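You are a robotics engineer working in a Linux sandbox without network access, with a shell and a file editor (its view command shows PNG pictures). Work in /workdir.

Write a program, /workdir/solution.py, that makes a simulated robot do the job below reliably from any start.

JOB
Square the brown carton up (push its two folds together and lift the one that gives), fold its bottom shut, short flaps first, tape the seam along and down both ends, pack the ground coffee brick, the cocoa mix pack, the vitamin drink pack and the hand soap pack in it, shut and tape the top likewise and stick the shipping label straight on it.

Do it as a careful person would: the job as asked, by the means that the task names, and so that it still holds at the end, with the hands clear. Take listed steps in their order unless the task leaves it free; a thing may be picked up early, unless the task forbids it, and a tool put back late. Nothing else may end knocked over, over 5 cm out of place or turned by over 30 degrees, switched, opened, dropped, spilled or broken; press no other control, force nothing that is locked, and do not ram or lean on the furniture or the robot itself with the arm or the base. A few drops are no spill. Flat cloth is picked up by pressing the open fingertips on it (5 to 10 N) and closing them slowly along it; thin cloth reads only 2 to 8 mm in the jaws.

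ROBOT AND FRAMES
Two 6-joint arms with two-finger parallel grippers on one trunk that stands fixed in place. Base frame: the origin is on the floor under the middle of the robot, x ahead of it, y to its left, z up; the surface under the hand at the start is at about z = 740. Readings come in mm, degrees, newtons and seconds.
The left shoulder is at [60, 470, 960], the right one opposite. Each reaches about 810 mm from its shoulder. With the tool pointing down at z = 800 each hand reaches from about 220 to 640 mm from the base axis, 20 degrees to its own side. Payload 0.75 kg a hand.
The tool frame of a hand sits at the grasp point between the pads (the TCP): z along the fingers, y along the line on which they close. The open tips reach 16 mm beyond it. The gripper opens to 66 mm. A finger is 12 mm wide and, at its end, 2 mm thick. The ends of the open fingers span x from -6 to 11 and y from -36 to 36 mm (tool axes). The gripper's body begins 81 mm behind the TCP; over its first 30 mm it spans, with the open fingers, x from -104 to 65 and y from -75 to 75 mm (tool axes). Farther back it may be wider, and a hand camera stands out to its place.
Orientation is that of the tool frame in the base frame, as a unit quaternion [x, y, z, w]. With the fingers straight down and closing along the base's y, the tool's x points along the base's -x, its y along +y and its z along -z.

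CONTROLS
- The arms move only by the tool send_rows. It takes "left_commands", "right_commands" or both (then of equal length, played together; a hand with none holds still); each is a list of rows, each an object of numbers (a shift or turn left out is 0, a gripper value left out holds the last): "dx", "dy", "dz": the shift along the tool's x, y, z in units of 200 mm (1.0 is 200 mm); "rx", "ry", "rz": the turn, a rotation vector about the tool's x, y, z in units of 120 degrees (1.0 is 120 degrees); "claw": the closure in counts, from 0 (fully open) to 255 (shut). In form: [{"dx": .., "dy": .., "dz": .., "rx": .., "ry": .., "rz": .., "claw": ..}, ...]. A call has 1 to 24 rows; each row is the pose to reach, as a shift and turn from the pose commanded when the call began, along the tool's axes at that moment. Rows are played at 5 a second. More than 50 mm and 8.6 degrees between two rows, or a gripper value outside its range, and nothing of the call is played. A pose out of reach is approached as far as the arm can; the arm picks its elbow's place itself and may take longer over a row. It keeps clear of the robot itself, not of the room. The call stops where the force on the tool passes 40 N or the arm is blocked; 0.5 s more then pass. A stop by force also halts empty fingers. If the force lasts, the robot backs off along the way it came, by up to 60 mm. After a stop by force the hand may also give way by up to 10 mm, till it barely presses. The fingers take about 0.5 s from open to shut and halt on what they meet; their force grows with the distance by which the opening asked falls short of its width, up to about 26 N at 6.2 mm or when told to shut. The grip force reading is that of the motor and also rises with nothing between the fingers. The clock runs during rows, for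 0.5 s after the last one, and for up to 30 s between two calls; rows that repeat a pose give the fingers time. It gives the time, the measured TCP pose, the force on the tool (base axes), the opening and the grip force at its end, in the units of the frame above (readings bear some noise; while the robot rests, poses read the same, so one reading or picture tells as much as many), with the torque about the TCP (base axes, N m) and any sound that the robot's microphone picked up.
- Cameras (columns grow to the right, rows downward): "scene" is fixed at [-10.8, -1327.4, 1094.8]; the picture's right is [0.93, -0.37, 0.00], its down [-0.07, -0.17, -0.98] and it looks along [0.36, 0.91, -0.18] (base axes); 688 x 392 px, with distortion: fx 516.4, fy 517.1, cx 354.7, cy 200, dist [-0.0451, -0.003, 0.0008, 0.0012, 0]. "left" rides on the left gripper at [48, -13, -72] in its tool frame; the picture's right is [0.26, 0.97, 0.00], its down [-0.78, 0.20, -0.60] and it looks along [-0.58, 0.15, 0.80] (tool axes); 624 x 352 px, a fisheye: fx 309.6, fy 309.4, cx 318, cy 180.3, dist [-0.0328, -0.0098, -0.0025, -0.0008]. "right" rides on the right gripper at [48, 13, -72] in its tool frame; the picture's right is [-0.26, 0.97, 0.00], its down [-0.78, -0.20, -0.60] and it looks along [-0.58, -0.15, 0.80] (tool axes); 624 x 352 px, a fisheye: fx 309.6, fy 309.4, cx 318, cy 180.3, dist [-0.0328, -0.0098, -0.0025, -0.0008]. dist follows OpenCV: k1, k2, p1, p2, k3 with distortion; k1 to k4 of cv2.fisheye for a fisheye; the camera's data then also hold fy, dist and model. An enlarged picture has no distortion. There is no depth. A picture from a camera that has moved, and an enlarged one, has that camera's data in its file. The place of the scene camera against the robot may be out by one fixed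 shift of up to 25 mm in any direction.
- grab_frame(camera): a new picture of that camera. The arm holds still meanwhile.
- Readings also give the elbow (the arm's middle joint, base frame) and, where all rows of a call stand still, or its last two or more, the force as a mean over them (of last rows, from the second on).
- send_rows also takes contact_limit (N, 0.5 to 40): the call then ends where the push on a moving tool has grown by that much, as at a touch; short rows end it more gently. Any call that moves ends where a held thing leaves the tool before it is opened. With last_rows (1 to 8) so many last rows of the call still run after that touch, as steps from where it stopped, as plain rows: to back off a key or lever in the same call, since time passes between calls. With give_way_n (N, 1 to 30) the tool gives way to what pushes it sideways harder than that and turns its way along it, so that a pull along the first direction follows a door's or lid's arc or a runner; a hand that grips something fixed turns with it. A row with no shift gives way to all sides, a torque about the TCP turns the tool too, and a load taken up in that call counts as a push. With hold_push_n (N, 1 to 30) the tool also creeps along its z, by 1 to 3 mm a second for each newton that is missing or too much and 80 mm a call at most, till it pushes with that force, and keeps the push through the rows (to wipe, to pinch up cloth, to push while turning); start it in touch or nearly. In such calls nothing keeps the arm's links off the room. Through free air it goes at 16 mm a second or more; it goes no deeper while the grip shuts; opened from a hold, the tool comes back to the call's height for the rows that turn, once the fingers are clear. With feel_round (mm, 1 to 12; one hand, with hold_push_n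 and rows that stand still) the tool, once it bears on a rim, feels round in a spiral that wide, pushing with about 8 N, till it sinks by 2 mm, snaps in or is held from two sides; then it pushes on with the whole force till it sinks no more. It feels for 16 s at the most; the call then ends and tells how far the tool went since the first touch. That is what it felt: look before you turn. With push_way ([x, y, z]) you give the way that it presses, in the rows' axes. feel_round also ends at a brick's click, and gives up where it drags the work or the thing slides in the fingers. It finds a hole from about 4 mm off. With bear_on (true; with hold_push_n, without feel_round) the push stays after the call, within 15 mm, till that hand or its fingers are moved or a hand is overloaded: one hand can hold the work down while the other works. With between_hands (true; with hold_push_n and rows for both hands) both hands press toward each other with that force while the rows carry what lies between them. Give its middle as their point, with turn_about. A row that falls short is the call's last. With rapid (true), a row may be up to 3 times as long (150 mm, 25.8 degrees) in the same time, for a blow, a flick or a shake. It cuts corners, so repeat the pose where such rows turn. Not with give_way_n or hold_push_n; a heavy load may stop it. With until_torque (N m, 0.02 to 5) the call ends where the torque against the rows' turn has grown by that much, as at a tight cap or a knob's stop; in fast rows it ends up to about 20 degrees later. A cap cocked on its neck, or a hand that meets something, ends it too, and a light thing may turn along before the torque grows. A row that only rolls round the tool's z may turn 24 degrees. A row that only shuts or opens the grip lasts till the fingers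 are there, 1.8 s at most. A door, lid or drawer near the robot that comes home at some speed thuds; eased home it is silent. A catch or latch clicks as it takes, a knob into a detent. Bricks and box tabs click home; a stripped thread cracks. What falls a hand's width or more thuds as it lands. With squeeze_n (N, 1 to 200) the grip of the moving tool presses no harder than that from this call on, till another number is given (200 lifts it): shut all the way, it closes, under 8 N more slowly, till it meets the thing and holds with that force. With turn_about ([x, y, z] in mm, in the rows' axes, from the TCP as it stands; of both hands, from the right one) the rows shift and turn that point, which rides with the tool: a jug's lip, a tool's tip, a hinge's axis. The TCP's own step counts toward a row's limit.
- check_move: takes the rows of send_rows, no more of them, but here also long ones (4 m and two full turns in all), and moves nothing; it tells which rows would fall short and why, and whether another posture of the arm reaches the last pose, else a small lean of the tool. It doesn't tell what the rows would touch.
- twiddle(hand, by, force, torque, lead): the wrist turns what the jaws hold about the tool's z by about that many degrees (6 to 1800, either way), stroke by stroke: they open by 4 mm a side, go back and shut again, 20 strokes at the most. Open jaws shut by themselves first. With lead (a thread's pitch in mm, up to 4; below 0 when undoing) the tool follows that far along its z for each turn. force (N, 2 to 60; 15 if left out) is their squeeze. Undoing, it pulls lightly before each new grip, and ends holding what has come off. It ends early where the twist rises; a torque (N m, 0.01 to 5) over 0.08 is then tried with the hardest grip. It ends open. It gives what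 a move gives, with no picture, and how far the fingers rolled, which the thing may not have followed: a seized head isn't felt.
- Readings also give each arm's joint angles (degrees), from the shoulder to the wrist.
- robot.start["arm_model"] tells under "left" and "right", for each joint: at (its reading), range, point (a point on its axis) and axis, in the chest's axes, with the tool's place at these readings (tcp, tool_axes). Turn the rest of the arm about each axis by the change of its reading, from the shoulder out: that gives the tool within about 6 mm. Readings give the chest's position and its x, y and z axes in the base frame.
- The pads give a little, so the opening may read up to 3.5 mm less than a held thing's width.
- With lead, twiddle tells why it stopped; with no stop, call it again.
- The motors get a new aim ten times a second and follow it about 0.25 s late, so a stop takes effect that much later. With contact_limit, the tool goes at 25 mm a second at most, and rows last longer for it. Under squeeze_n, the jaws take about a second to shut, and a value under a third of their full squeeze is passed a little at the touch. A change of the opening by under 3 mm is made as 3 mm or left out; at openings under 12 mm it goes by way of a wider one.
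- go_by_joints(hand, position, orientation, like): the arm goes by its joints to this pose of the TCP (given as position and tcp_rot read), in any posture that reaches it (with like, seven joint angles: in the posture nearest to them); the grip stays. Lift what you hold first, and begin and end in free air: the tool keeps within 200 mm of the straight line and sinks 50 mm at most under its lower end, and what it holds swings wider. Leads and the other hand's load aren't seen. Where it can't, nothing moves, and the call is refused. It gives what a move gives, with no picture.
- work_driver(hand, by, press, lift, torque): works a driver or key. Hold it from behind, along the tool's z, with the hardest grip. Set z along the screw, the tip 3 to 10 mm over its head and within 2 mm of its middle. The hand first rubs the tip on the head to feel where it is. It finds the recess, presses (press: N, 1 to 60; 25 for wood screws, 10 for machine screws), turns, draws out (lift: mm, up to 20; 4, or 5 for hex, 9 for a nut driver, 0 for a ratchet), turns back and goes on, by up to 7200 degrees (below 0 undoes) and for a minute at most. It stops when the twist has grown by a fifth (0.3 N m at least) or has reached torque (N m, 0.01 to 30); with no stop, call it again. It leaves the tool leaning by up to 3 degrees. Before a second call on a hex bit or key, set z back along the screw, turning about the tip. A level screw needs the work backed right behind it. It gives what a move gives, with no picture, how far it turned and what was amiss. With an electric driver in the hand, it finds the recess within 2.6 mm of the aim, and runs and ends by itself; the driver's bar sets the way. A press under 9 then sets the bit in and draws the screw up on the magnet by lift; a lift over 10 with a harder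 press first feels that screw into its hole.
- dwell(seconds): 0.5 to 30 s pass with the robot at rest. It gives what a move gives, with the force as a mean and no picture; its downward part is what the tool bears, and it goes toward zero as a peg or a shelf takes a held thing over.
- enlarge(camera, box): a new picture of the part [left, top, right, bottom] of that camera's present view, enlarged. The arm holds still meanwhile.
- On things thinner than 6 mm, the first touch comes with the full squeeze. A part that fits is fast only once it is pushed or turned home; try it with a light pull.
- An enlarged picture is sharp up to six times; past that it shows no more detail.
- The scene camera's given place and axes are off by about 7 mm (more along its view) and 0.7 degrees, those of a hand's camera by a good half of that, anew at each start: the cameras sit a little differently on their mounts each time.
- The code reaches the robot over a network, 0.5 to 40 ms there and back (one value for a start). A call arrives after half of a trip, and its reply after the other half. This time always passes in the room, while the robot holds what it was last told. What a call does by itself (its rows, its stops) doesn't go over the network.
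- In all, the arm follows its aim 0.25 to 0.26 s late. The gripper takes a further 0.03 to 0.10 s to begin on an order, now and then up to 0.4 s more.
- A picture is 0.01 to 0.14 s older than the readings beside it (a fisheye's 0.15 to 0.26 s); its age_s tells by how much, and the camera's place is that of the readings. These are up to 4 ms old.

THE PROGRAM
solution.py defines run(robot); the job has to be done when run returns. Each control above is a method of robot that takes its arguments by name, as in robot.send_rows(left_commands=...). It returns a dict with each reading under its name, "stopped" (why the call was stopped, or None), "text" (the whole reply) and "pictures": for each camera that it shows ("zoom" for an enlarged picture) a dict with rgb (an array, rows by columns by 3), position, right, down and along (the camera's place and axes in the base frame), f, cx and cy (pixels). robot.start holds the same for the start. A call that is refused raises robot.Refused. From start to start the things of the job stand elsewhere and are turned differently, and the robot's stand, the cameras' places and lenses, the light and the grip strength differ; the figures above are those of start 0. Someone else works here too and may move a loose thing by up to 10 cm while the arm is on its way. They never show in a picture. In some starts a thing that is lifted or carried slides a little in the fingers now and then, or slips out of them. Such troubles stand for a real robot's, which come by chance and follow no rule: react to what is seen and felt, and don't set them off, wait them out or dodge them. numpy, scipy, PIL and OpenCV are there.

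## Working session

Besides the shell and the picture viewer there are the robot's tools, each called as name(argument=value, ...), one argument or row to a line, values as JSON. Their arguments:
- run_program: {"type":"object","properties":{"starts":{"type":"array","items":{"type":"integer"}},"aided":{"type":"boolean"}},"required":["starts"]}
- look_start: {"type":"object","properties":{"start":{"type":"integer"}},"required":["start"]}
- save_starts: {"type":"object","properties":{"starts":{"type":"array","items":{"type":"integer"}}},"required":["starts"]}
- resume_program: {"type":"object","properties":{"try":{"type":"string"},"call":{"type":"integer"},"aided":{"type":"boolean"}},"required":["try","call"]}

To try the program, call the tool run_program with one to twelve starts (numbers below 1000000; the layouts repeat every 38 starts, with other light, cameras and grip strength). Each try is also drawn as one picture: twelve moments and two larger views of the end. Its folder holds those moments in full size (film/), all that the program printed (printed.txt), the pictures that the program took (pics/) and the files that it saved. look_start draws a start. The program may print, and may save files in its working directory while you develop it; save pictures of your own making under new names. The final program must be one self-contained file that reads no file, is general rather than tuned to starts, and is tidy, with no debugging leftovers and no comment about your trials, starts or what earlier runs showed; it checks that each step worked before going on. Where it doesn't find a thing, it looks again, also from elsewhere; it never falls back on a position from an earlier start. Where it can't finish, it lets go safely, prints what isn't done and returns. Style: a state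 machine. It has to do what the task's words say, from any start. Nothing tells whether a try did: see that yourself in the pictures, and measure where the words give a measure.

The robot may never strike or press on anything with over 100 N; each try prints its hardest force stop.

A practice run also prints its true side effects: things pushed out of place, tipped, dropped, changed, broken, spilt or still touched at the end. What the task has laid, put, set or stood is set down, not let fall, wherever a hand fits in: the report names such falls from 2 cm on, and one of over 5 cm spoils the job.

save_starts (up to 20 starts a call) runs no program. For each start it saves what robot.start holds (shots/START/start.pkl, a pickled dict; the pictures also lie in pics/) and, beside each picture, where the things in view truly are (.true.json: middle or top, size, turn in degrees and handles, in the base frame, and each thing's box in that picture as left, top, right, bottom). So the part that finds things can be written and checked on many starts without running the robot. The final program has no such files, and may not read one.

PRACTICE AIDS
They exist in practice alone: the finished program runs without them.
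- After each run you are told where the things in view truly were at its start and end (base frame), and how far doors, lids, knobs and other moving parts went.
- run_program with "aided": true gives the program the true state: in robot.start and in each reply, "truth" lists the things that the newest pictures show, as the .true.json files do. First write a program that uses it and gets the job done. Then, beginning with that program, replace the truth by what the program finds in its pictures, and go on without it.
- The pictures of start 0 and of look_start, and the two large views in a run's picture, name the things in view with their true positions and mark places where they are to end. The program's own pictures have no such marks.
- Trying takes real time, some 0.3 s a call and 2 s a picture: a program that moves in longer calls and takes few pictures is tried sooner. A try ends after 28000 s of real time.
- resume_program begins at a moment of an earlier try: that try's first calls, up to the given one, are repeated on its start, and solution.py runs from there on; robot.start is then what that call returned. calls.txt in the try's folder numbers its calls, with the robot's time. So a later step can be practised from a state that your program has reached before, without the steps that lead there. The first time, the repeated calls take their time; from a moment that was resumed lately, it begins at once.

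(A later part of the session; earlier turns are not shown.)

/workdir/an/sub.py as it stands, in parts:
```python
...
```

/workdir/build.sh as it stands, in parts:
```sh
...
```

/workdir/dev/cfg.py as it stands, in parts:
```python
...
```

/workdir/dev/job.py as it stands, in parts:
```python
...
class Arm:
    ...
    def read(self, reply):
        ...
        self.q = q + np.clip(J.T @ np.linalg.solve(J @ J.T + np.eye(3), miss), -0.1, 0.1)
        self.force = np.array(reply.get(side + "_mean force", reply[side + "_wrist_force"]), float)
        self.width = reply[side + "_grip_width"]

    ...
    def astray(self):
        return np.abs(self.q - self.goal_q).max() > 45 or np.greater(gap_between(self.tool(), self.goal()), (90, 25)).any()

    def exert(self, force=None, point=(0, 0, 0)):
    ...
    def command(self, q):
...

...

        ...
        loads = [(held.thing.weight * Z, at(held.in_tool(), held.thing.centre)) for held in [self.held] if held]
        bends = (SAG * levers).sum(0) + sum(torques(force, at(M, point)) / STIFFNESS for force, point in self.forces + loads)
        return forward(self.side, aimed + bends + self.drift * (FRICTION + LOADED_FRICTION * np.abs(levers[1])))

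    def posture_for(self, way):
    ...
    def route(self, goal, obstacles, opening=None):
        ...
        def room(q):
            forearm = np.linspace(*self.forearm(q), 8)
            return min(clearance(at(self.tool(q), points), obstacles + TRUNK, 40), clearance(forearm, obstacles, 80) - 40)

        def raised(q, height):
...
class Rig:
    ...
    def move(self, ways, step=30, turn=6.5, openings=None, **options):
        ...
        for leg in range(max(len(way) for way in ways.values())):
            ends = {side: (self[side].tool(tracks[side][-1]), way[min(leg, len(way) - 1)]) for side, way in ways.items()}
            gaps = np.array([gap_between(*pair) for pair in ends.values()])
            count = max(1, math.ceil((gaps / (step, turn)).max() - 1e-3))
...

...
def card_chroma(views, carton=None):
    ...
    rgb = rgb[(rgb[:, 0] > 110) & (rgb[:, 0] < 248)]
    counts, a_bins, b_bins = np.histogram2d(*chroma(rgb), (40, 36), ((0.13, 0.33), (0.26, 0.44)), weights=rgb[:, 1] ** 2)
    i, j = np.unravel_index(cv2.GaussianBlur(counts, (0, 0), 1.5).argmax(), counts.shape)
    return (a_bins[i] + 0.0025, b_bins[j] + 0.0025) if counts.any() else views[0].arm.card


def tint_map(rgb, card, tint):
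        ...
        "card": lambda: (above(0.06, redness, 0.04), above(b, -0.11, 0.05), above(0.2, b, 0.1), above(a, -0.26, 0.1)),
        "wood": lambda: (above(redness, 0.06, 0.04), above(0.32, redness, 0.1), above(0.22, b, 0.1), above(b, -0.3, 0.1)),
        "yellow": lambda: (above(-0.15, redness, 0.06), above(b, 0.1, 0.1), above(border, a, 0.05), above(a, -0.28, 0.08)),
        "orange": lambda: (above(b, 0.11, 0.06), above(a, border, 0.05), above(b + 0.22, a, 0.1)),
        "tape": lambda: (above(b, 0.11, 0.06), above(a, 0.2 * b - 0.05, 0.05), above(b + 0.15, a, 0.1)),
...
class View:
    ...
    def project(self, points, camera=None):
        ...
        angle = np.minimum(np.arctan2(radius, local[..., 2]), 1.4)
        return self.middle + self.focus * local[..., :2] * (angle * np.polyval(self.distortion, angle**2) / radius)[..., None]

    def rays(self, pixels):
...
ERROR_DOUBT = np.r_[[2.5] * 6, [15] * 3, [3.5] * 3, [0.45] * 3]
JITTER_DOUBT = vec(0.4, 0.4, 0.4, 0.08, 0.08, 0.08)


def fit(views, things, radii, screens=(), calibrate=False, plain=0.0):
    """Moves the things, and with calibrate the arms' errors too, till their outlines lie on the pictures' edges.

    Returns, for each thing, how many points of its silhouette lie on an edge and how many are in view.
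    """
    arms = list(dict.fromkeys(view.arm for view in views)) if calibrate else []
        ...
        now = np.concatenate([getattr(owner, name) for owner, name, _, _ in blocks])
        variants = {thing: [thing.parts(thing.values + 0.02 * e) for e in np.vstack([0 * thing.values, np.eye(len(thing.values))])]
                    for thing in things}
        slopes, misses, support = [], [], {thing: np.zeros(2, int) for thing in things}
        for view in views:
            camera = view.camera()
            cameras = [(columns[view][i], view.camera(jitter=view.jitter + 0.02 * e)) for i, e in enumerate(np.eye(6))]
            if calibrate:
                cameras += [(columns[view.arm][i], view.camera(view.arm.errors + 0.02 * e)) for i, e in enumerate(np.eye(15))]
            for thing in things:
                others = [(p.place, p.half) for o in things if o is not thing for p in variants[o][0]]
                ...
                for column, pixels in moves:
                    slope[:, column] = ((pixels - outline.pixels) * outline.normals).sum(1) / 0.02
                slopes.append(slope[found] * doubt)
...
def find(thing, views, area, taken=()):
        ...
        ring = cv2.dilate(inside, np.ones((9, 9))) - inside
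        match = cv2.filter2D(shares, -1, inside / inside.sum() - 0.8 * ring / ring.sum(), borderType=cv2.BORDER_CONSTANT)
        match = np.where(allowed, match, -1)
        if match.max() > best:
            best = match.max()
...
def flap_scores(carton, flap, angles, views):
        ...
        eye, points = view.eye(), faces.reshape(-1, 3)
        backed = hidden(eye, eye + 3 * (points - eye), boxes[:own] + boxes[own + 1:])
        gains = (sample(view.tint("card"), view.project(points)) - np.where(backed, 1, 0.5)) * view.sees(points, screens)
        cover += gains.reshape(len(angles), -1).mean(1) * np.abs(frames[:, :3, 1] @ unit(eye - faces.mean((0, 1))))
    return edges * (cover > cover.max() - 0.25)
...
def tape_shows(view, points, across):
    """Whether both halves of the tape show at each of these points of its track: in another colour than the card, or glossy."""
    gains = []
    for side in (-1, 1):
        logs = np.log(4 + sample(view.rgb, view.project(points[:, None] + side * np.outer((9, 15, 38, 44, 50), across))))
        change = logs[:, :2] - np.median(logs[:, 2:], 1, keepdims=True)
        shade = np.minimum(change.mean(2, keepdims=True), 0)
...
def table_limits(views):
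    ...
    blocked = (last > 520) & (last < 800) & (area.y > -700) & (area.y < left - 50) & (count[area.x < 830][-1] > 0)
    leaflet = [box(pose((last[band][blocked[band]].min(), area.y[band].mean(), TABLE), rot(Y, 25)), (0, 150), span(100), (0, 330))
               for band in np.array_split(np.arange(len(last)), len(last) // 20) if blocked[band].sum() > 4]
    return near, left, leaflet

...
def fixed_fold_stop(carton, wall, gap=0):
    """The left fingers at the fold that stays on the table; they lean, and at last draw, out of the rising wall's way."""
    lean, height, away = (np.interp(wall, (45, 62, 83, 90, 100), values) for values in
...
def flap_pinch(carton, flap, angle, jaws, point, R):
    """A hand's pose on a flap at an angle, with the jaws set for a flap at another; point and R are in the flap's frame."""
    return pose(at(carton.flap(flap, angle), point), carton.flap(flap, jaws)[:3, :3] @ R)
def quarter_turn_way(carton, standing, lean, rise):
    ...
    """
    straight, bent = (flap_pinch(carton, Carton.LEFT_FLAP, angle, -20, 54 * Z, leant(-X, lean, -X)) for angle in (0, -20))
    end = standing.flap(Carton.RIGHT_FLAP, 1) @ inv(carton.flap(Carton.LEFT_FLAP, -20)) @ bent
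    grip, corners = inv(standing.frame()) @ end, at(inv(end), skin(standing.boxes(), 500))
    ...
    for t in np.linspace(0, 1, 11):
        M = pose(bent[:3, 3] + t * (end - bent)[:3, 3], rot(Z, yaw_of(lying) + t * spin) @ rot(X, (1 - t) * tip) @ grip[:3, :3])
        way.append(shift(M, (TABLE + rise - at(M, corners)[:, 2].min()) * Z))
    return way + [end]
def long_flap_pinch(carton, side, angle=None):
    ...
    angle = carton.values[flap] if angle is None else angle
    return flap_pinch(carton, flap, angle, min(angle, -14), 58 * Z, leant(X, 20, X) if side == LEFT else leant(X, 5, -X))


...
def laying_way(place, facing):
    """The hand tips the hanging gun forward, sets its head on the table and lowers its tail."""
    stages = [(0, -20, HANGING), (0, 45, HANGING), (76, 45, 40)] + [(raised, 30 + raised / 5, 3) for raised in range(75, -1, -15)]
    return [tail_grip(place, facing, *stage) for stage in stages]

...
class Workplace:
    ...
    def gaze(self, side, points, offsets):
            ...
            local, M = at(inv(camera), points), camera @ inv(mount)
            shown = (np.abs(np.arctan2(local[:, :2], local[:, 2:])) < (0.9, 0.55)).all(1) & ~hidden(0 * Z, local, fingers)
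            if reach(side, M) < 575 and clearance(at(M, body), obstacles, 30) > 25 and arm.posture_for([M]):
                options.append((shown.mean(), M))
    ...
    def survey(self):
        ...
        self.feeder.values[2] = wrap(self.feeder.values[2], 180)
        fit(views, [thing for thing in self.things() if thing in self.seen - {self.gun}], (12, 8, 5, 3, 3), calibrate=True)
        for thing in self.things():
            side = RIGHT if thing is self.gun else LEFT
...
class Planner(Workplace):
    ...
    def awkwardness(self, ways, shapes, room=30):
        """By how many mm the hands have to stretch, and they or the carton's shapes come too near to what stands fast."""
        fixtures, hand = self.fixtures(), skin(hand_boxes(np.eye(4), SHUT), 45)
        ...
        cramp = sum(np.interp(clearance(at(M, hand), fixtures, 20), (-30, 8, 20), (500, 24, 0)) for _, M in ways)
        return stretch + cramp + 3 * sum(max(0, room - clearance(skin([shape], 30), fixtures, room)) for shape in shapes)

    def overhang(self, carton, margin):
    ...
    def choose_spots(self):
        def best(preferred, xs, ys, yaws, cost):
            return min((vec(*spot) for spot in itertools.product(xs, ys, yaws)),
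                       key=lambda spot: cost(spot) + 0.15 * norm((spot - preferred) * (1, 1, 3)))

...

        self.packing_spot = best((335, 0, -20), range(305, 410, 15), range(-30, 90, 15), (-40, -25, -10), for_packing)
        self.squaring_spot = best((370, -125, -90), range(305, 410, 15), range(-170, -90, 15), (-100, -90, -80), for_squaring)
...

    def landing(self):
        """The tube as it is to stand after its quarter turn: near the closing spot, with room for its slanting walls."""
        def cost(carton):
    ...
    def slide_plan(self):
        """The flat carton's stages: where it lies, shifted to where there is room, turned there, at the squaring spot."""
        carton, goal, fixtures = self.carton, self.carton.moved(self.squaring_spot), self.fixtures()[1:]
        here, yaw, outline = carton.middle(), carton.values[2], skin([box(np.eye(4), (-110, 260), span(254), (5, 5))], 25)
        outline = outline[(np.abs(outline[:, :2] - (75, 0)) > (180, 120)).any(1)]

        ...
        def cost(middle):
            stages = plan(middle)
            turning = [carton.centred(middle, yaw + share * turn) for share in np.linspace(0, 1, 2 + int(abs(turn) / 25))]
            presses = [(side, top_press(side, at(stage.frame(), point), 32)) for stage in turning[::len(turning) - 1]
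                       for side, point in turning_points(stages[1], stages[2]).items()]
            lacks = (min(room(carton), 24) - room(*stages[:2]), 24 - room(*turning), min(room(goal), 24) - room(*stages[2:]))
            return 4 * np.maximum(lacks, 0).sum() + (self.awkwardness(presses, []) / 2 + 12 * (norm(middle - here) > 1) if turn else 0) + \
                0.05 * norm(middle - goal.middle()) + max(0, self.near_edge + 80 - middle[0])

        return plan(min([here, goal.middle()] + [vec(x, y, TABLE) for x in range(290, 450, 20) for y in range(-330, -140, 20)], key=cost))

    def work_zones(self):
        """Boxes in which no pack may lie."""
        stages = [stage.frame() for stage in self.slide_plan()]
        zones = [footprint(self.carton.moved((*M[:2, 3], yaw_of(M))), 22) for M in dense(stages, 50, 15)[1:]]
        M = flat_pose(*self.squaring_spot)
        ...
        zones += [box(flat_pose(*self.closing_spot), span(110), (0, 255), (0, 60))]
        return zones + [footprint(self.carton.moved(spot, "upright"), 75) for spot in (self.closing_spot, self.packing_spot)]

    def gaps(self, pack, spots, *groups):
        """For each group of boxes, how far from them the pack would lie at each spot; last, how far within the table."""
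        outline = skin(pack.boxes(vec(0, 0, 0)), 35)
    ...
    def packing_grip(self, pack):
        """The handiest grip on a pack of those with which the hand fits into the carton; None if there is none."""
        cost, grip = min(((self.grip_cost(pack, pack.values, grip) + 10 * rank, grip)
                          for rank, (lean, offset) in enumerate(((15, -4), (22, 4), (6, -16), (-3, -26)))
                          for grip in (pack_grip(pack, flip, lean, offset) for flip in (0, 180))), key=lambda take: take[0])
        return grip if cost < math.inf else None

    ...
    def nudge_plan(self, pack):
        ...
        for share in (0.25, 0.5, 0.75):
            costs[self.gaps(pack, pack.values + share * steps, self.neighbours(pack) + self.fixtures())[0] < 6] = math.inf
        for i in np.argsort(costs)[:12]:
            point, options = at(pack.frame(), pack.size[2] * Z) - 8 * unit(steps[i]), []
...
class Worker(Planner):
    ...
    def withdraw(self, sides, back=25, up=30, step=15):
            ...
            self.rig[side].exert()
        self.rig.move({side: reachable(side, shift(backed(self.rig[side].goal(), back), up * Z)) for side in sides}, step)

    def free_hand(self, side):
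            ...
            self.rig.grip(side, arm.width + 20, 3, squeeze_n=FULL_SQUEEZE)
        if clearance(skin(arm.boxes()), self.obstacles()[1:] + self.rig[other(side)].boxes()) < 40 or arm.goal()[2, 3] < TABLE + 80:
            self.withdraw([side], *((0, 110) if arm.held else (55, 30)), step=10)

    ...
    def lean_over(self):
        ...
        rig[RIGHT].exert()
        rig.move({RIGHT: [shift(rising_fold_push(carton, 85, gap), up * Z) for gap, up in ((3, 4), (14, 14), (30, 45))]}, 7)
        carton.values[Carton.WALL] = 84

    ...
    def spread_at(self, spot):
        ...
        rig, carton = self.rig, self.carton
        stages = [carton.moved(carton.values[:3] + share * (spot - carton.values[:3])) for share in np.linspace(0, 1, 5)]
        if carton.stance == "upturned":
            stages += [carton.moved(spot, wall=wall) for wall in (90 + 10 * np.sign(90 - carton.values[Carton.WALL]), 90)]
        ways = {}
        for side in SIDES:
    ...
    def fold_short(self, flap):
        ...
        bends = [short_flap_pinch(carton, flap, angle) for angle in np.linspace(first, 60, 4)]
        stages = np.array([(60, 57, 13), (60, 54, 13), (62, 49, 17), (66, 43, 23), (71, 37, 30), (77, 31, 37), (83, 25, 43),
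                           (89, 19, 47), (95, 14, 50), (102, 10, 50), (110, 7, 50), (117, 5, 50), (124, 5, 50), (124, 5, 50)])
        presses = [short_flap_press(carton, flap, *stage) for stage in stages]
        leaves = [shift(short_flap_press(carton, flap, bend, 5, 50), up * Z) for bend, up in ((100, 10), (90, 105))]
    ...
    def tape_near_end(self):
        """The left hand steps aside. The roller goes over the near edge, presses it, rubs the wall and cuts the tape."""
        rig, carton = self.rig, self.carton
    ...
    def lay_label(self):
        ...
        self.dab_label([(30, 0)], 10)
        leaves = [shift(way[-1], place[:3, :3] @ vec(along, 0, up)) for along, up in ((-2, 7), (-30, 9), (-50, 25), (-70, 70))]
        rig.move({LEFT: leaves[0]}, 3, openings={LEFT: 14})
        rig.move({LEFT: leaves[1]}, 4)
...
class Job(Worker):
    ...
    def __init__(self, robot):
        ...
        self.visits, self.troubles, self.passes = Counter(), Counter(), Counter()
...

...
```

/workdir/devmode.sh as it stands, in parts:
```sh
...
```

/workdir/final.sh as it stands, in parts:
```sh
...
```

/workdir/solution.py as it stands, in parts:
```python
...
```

```bash
cd /workdir && ./build.sh && cp dev/job.py /tmp/before.py && cat > /tmp/tidy.py <<'EOF'
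import sys; sys.path.insert(0,'an')
from sub import *
sub('c','''        return np.abs(self.q - self.goal_q).max() > 45 or np.greater(gap_between(self.tool(), self.goal()), (90, 25)).any()
''','''        length, turn = gap_between(self.tool(), self.goal())
        return length > 90 or turn > 25 or np.abs(self.q - self.goal_q).max() > 45
''')
sub('c','''        bends = (SAG * levers).sum(0) + sum(torques(force, at(M, point)) / STIFFNESS for force, point in self.forces + loads)
''','''        bends = (SAG * levers).sum(0) + sum(torques(force, at(M, point)) / STIFFNESS
                                            for force, point in self.forces + loads)
''')
sub('c','''obstacles + TRUNK, 40), clearance(forearm''','''obstacles + TRUNK, 40),
                       clearance(forearm''')
sub('c','''way[min(leg, len(way) - 1)]) for side, way in ways.items()}''','''way[min(leg, len(way) - 1)])
                    for side, way in ways.items()}''')
sub('d','''    counts, a_bins, b_bins = np.histogram2d(*chroma(rgb), (40, 36), ((0.13, 0.33), (0.26, 0.44)), weights=rgb[:, 1] ** 2)
''','''    tans = (0.13, 0.33), (0.26, 0.44)
    counts, a_bins, b_bins = np.histogram2d(*chroma(rgb), (40, 36), tans, weights=rgb[:, 1] ** 2)
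''')
sub('d','''above(0.32, redness, 0.1), above(0.22, b, 0.1), above(b, -0.3, 0.1)),''','''above(0.32, redness, 0.1),
                         above(0.22, b, 0.1), above(b, -0.3, 0.1)),''')
sub('d','''above(b, 0.1, 0.1), above(border, a, 0.05), above(a, -0.28, 0.08)),''','''above(b, 0.1, 0.1),
                           above(border, a, 0.05), above(a, -0.28, 0.08)),''')
sub('d','''        return self.middle + self.focus * local[..., :2] * (angle * np.polyval(self.distortion, angle**2) / radius)[..., None]
''','''        scale = angle * np.polyval(self.distortion, angle**2) / radius
        return self.middle + self.focus * local[..., :2] * scale[..., None]
''')
sub('d','''        variants = {thing: [thing.parts(thing.values + 0.02 * e) for e in np.vstack([0 * thing.values, np.eye(len(thing.values))])]
                    for thing in things}
''','''        variants = {thing: [thing.parts(values) for values in (thing.values, *varied(thing.values))]
                    for thing in things}
''')
sub('d','''            cameras = [(columns[view][i], view.camera(jitter=view.jitter + 0.02 * e)) for i, e in enumerate(np.eye(6))]
''','''            cameras = list(zip(columns[view], (view.camera(jitter=jitter) for jitter in varied(view.jitter))))
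''')
sub('d','''                cameras += [(columns[view.arm][i], view.camera(view.arm.errors + 0.02 * e)) for i, e in enumerate(np.eye(15))]
''','''                cameras += zip(columns[view.arm], (view.camera(errors) for errors in varied(view.arm.errors)))
''')
sub('d','''outline.normals).sum(1) / 0.02''','''outline.normals).sum(1) / VARIATION''')
sub('d','''JITTER_DOUBT = vec(0.4, 0.4, 0.4, 0.08, 0.08, 0.08)
''','''JITTER_DOUBT = vec(0.4, 0.4, 0.4, 0.08, 0.08, 0.08)
VARIATION = 0.02


def varied(values):
    """Copies of the values, each with one of them a little greater."""
    return values + VARIATION * np.eye(len(values))
''')
sub('d','''        match = cv2.filter2D(shares, -1, inside / inside.sum() - 0.8 * ring / ring.sum(), borderType=cv2.BORDER_CONSTANT)
        match = np.where(allowed, match, -1)
''','''        template = inside / inside.sum() - 0.8 * ring / ring.sum()
        match = np.where(allowed, cv2.filter2D(shares, -1, template, borderType=cv2.BORDER_CONSTANT), -1)
''')
sub('d','''        backed = hidden(eye, eye + 3 * (points - eye), boxes[:own] + boxes[own + 1:])
        gains = (sample(view.tint("card"), view.project(points)) - np.where(backed, 1, 0.5)) * view.sees(points, screens)
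''','''        usual = np.where(hidden(eye, eye + 3 * (points - eye), boxes[:own] + boxes[own + 1:]), 1, 0.5)
        gains = (sample(view.tint("card"), view.project(points)) - usual) * view.sees(points, screens)
''')
sub('d','''"""Whether both halves of the tape show at each of these points of its track: in another colour than the card, or glossy."""''','''"""Whether both halves of the tape show at each of these points of its track, by their colour or their gloss."""''')
sub('d','''        logs = np.log(4 + sample(view.rgb, view.project(points[:, None] + side * np.outer((9, 15, 38, 44, 50), across))))
''','''        probes = points[:, None] + side * np.outer((9, 15, 38, 44, 50), across)     # two on the tape, three beside it
        logs = np.log(4 + sample(view.rgb, view.project(probes)))
''')
sub('d','''    leaflet = [box(pose((last[band][blocked[band]].min(), area.y[band].mean(), TABLE), rot(Y, 25)), (0, 150), span(100), (0, 330))
               for band in np.array_split(np.arange(len(last)), len(last) // 20) if blocked[band].sum() > 4]
    return near, left, leaflet''','''    feet = [(last[band][blocked[band]].min(), area.y[band].mean(), TABLE)
            for band in np.array_split(np.arange(len(last)), len(last) // 20) if blocked[band].sum() > 4]
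    return near, left, [box(pose(foot, rot(Y, 25)), (0, 150), span(100), (0, 330)) for foot in feet]''')
sub('e','''"""The left fingers at the fold that stays on the table; they lean, and at last draw, out of the rising wall's way."""''','''"""The left fingers at the fold that stays down; they lean, and at last draw, out of the rising wall's way."""''')
sub('e','''"""A hand's pose on a flap at an angle, with the jaws set for a flap at another; point and R are in the flap's frame."""''','''"""A hand's pose on a flap at an angle, with the jaws set for another angle; point and R are in the flap's frame."""''')
sub('e','''leant(-X, lean, -X)) for angle in (0, -20))''','''leant(-X, lean, -X))
                      for angle in (0, -20))''')
sub('e','''        M = pose(bent[:3, 3] + t * (end - bent)[:3, 3], rot(Z, yaw_of(lying) + t * spin) @ rot(X, (1 - t) * tip) @ grip[:3, :3])
''','''        R = rot(Z, yaw_of(lying) + t * spin) @ rot(X, (1 - t) * tip) @ grip[:3, :3]
        M = pose(bent[:3, 3] + t * (end - bent)[:3, 3], R)
''')
sub('e','''    return flap_pinch(carton, flap, angle, min(angle, -14), 58 * Z, leant(X, 20, X) if side == LEFT else leant(X, 5, -X))
''','''    R = leant(X, 20, X) if side == LEFT else leant(X, 5, -X)
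    return flap_pinch(carton, flap, angle, min(angle, -14), 58 * Z, R)
''')
sub('e','''(76, 45, 40)] + [(raised,''','''(76, 45, 40)]
    stages += [(raised,''')
sub('f','''            shown = (np.abs(np.arctan2(local[:, :2], local[:, 2:])) < (0.9, 0.55)).all(1) & ~hidden(0 * Z, local, fingers)
''','''            framed = (np.abs(np.arctan2(local[:, :2], local[:, 2:])) < (0.9, 0.55)).all(1)
            shown = framed & ~hidden(0 * Z, local, fingers)
''')
sub('f','''        fit(views, [thing for thing in self.things() if thing in self.seen - {self.gun}], (12, 8, 5, 3, 3), calibrate=True)
''','''        sharp = [thing for thing in self.things() if thing in self.seen - {self.gun}]
        fit(views, sharp, (12, 8, 5, 3, 3), calibrate=True)
''')
sub('g','''"""By how many mm the hands have to stretch, and they or the carton's shapes come too near to what stands fast."""''','''"""By how many mm the hands have to stretch, and they or the carton's shapes come too near to the fixtures."""''')
sub('g','''        return stretch + cramp + 3 * sum(max(0, room - clearance(skin([shape], 30), fixtures, room)) for shape in shapes)
''','''        crowding = sum(max(0, room - clearance(skin([shape], 30), fixtures, room)) for shape in shapes)
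        return stretch + cramp + 3 * crowding
''')
sub('g','''        def best(preferred, xs, ys, yaws, cost):
            return min((vec(*spot) for spot in itertools.product(xs, ys, yaws)),
''','''        def best(cost, preferred, xs, ys, yaws):
            return min((vec(*spot) for spot in itertools.product(range(*xs, 15), range(*ys, 15), yaws)),
''')
cut('g','        self.packing_spot = best(','    def landing(self):','''        self.packing_spot = best(for_packing, (335, 0, -20), (305, 410), (-30, 90), (-40, -25, -10))
        self.squaring_spot = best(for_squaring, (370, -125, -90), (305, 410), (-170, -90), (-100, -90, -80))
        self.closing_spot = best(for_closing, (375, -65, -18), (330, 410), (-140, -40), (-32, -25, -18, -11))

''')
sub('g','''"""The tube as it is to stand after its quarter turn: near the closing spot, with room for its slanting walls."""''','''"""The tube as it is to stand after its quarter turn: near the closing spot, with room for slanting walls."""''')
sub('g','''"""The flat carton's stages: where it lies, shifted to where there is room, turned there, at the squaring spot."""''','''"""The flat carton's stages: as it lies, shifted to where there is room, turned there, at the squaring spot."""''')
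sub('g','''        here, yaw, outline = carton.middle(), carton.values[2], skin([box(np.eye(4), (-110, 260), span(254), (5, 5))], 25)
''','''        here, yaw = carton.middle(), carton.values[2]
        outline = skin([box(np.eye(4), (-110, 260), span(254), (5, 5))], 25)
''')
sub('g','''            turning = [carton.centred(middle, yaw + share * turn) for share in np.linspace(0, 1, 2 + int(abs(turn) / 25))]
''','''            turning = [carton.centred(middle, yaw + angle) for angle in np.linspace(0, turn, 2 + int(abs(turn) / 25))]
''')
cut('g','''            lacks = (min(room(carton), 24)''','''    def work_zones(self):''','''            lacks = (min(room(carton), 24) - room(*stages[:2]), 24 - room(*turning),
                     min(room(goal), 24) - room(*stages[2:]))
            effort = self.awkwardness(presses, []) / 2 + 12 * (norm(middle - here) > 1) if turn else 0
            return 4 * np.maximum(lacks, 0).sum() + effort + \\
                0.05 * norm(middle - goal.middle()) + max(0, self.near_edge + 80 - middle[0])

        middles = [vec(x, y, TABLE) for x in range(290, 450, 20) for y in range(-330, -140, 20)]
        return plan(min([here, goal.middle()] + middles, key=cost))

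''')
sub('g','''"upright"), 75) for spot in (self.closing_spot''','''"upright"), 75)
                        for spot in (self.closing_spot''')
sub('g','''"""For each group of boxes, how far from them the pack would lie at each spot; last, how far within the table."""''','''"""How far the pack would lie, at each spot, from each group of boxes and from the table's edges."""''')
sub('g','''        cost, grip = min(((self.grip_cost(pack, pack.values, grip) + 10 * rank, grip)
                          for rank, (lean, offset) in enumerate(((15, -4), (22, 4), (6, -16), (-3, -26)))
                          for grip in (pack_grip(pack, flip, lean, offset) for flip in (0, 180))), key=lambda take: take[0])
''','''        takes = [(self.grip_cost(pack, pack.values, grip) + 10 * rank, grip)
                 for rank, (lean, offset) in enumerate(((15, -4), (22, 4), (6, -16), (-3, -26)))
                 for grip in (pack_grip(pack, flip, lean, offset) for flip in (0, 180))]
        cost, grip = min(takes, key=lambda take: take[0])
''')
sub('g','''            costs[self.gaps(pack, pack.values + share * steps, self.neighbours(pack) + self.fixtures())[0] < 6] = math.inf
''','''            room = self.gaps(pack, pack.values + share * steps, self.neighbours(pack) + self.fixtures())[0]
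            costs[room < 6] = math.inf
''')
sub('h','''        self.rig.move({side: reachable(side, shift(backed(self.rig[side].goal(), back), up * Z)) for side in sides}, step)
''','''        goals = {side: reachable(side, shift(backed(self.rig[side].goal(), back), up * Z)) for side in sides}
        self.rig.move(goals, step)
''')
sub('h','''        if clearance(skin(arm.boxes()), self.obstacles()[1:] + self.rig[other(side)].boxes()) < 40 or arm.goal()[2, 3] < TABLE + 80:
''','''        room = clearance(skin(arm.boxes()), self.obstacles()[1:] + self.rig[other(side)].boxes())
        if room < 40 or arm.goal()[2, 3] < TABLE + 80:
''')
sub('h','''        rig.move({RIGHT: [shift(rising_fold_push(carton, 85, gap), up * Z) for gap, up in ((3, 4), (14, 14), (30, 45))]}, 7)
''','''        leaves = [shift(rising_fold_push(carton, 85, gap), up * Z) for gap, up in ((3, 4), (14, 14), (30, 45))]
        rig.move({RIGHT: leaves}, 7)
''')
sub('h','''        stages = [carton.moved(carton.values[:3] + share * (spot - carton.values[:3])) for share in np.linspace(0, 1, 5)]
''','''        stages = [carton.moved(place) for place in np.linspace(carton.values[:3], spot, 5)]
''')
sub('h','''            stages += [carton.moved(spot, wall=wall) for wall in (90 + 10 * np.sign(90 - carton.values[Carton.WALL]), 90)]
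''','''            past_square = 90 + 10 * np.sign(90 - carton.values[Carton.WALL])
            stages += [carton.moved(spot, wall=wall) for wall in (past_square, 90)]
''')
cut('h','''        stages = np.array([(60, 57, 13)''','''        presses = [short_flap_press''','''        stages = np.array([(60, 57, 13), (60, 54, 13), (62, 49, 17), (66, 43, 23), (71, 37, 30),   # angle, lean, opening
                           (77, 31, 37), (83, 25, 43), (89, 19, 47), (95, 14, 50), (102, 10, 50),
                           (110, 7, 50), (117, 5, 50), (124, 5, 50), (124, 5, 50)])
''')
sub('h','''"""The left hand steps aside. The roller goes over the near edge, presses it, rubs the wall and cuts the tape."""''','''"""The left hand steps aside. The roller goes over the near edge, rubs the wall and cuts the tape."""''')
sub('h','''vec(along, 0, up)) for along, up in ((-2, 7)''','''vec(along, 0, up))
                  for along, up in ((-2, 7)''')
sub('i','''"taping the bottom", *(f"packing the {pack.name}" for pack in self.packs),
                       "taping the top", "sticking the label on"]''','''"taping the bottom",
                       *(f"packing the {pack.name}" for pack in self.packs), "taping the top", "sticking the label on"]''')
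sub('i','''        self.drag({side: drag_ways(side, [at(stage.frame(), point) for stage in stages]) for side, point in points.items()}, 8)
''','''        self.drag({side: drag_ways(side, [at(stage.frame(), point) for stage in stages])
                   for side, point in points.items()}, 8)
''')
sub('i','''        if displaced and min(carton.values[Carton.LEFT_FLAP:]) < 0 or raised and max(carton.values[Carton.LEFT_FLAP:]) > 0:
''','''        long_angles = carton.values[Carton.LEFT_FLAP:]
        if displaced and min(long_angles) < 0 or raised and max(long_angles) > 0:
''')
sub('i','''        self.drag({RIGHT: [[top_press(RIGHT, at(stage.mouth(), 2 * Z), 10) for stage in (carton, carton.moved(spot))]]}, 12)
''','''        way = [top_press(RIGHT, at(stage.mouth(), 2 * Z), 10) for stage in (carton, carton.moved(spot))]
        self.drag({RIGHT: [way]}, 12)
''')
EOF
python3 /tmp/tidy.py && ./final.sh && awk 'length>120 {print FNR": "length": "$0}' solution.py; cat > an/lint.py <<'EOF'
import ast,sys,builtins,collections
src=open('/workdir/solution.py').read(); t=ast.parse(src)
loads=collections.Counter(n.id for n in ast.walk(t) if isinstance(n,ast.Name) and isinstance(n.ctx,ast.Load))
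attrs=collections.Counter(n.attr for n in ast.walk(t) if isinstance(n,ast.Attribute) and isinstance(n.ctx,ast.Load))
stores={n.id for n in ast.walk(t) if isinstance(n,ast.Name) and isinstance(n.ctx,ast.Store)}
defs={n.name for n in ast.walk(t) if isinstance(n,(ast.FunctionDef,ast.ClassDef))}
args={n.arg for n in ast.walk(t) if isinstance(n,ast.arg)}
imps={(a.asname or a.name) for n in ast.walk(t) if isinstance(n,(ast.Import,ast.ImportFrom)) for a in n.names}
exc={n.name for n in ast.walk(t) if isinstance(n,ast.ExceptHandler)}
print('undefined',[n for n in loads if n not in stores|defs|args|imps|exc and not hasattr(builtins,n)])
print('unused names',[n for n in stores|imps if n not in loads and n not in attrs and n!='_'])
states=[n.targets[0].id.lower() for c in t.body if isinstance(c,ast.ClassDef) and c.name=='State' for n in c.body if isinstance(n,ast.Assign)]
print('unused defs',[n for n in defs if n not in loads and n not in attrs and n not in states])
print('unused attrs',{n.attr for n in ast.walk(t) if isinstance(n,ast.Attribute) and isinstance(n.ctx,ast.Store)}-set(attrs))
for f in ast.walk(t):
    if isinstance(f,ast.FunctionDef):
        l={n.id for n in ast.walk(f) if isinstance(n,ast.Name) and isinstance(n.ctx,ast.Load)}
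        s={n.id for n in ast.walk(f) if isinstance(n,ast.Name) and isinstance(n.ctx,ast.Store)}|{a.arg for a in f.args.args}
        u=s-l-{'_','self'}
        if u: print(f.name,u)
EOF
python3 an/lint.py
```

```text
2936 dev/job.py
2974 dev/job.py
2962 solution.py
2358: 121:         stages = np.array([(60, 57, 13), (60, 54, 13), (62, 49, 17), (66, 43, 23), (71, 37, 30),   # angle, lean, opening
undefined []
unused names []
unused defs ['__getitem__']
unused attrs {'force'}
parts {'values'}
guises {'unlikely'}
```

```bash
cd /workdir && python3 - <<'EOF'
import sys; sys.path.insert(0,'an')
from sub import *
sub('c','''reply[side + "_wrist_force"]), float)''','''reply[side + "_wrist_force"]), float) #DEV''')
sub('h','''(71, 37, 30),   # angle, lean, opening''','''(71, 37, 30),  # angle, lean, jaws''')
EOF
./final.sh; python3 an/lint.py; awk 'length>120' solution.py; ./devmode.sh; echo "STOP=(); TRACE=('TAPE_SEAM',); HELP=False; START=3; PICS=None; FINE=0" > dev/cfg.py; cat an/sum.py
```

```text
2974 dev/job.py
2961 solution.py
undefined []
unused names []
unused defs ['__getitem__']
unused attrs set()
parts {'values'}
guises {'unlikely'}
2974 dev/job.py
import sys,glob,re
runs=sorted(glob.glob('/workdir/runs/*')); n=sys.argv[1] if len(sys.argv)>1 else runs[-1].split('/')[-1][:3]
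for d in [r for r in runs if r.split('/')[-1].startswith(n)]:
    o=[]; st=''; seq=[]
    for l in open(d+'/out.txt').read().split('\n'):
        m=re.match(r'(\d+) t=(\d+) (\w+)',l)
        if m: st=l; seq.append(m); continue
        if 'rip' in l or 'snap' in l or not l.strip(): continue
        if re.match(r'\s+\d+ [lr]\[',l) or 'roller' in l[:16] or l.startswith('   gains') or l.startswith('   aim') or l.startswith('   lag') or l.startswith('   refit') or l.startswith('   inside'): continue
        if l.startswith('   slide') and max(abs(int(x)) for x in l.split()[1:])<13: continue
        if re.match(r'\s+\d+ see carton \d',l) or (' insp ' in l and ' tube ' in l and 'SQUARE' in (st or 'SQUARE') and int(l.split('[')[1].split(',')[3])>75): continue
        if re.match(r'\s+\d+ see',l):
            e=re.search(r'err\[(.*)\]',l); big=e and max(abs(int(x)) for x in e[1].split(","))>12
            if 'tape g' in l and 'PUT_GUN' in st and 'BAD' in l: continue
            if 'BAD' not in l and not big: continue
            l=re.sub(r' \[.*by',' by',l)
        if re.match(r'\s+\d+ insp',l):
            e=[abs(int(x)) for x in re.search(r'err \[(.*)\]',l)[1].split(',')]
            if max(e[:2])<13 and max(e[2:4])<6 and max(e[4:])<13 and 'tilt' not in l: continue
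        if st: o.append('['+st+']'); st=''
        o.append(l.strip()[:150])
    c={}
    for m in seq: c[m[3]]=c.get(m[3],0)+1
    print('==',d.split('/')[-1],'calls',seq[-1][1],'t',seq[-1][2],' '.join(f'{k[:9].lower()}{v}' for k,v in c.items() if k in('MAKE_ROOM','SLIDE_CARTON','SQUARE_UP','TAPE_SEAM','FETCH_PACK','RECOVER','FOLD_SHORT_FLAPS','CLEAR_WAY','TURN_OVER')))
    print('\n'.join('  '+x for x in o[:int(sys.argv[2]) if len(sys.argv)>2 else 25]))
```

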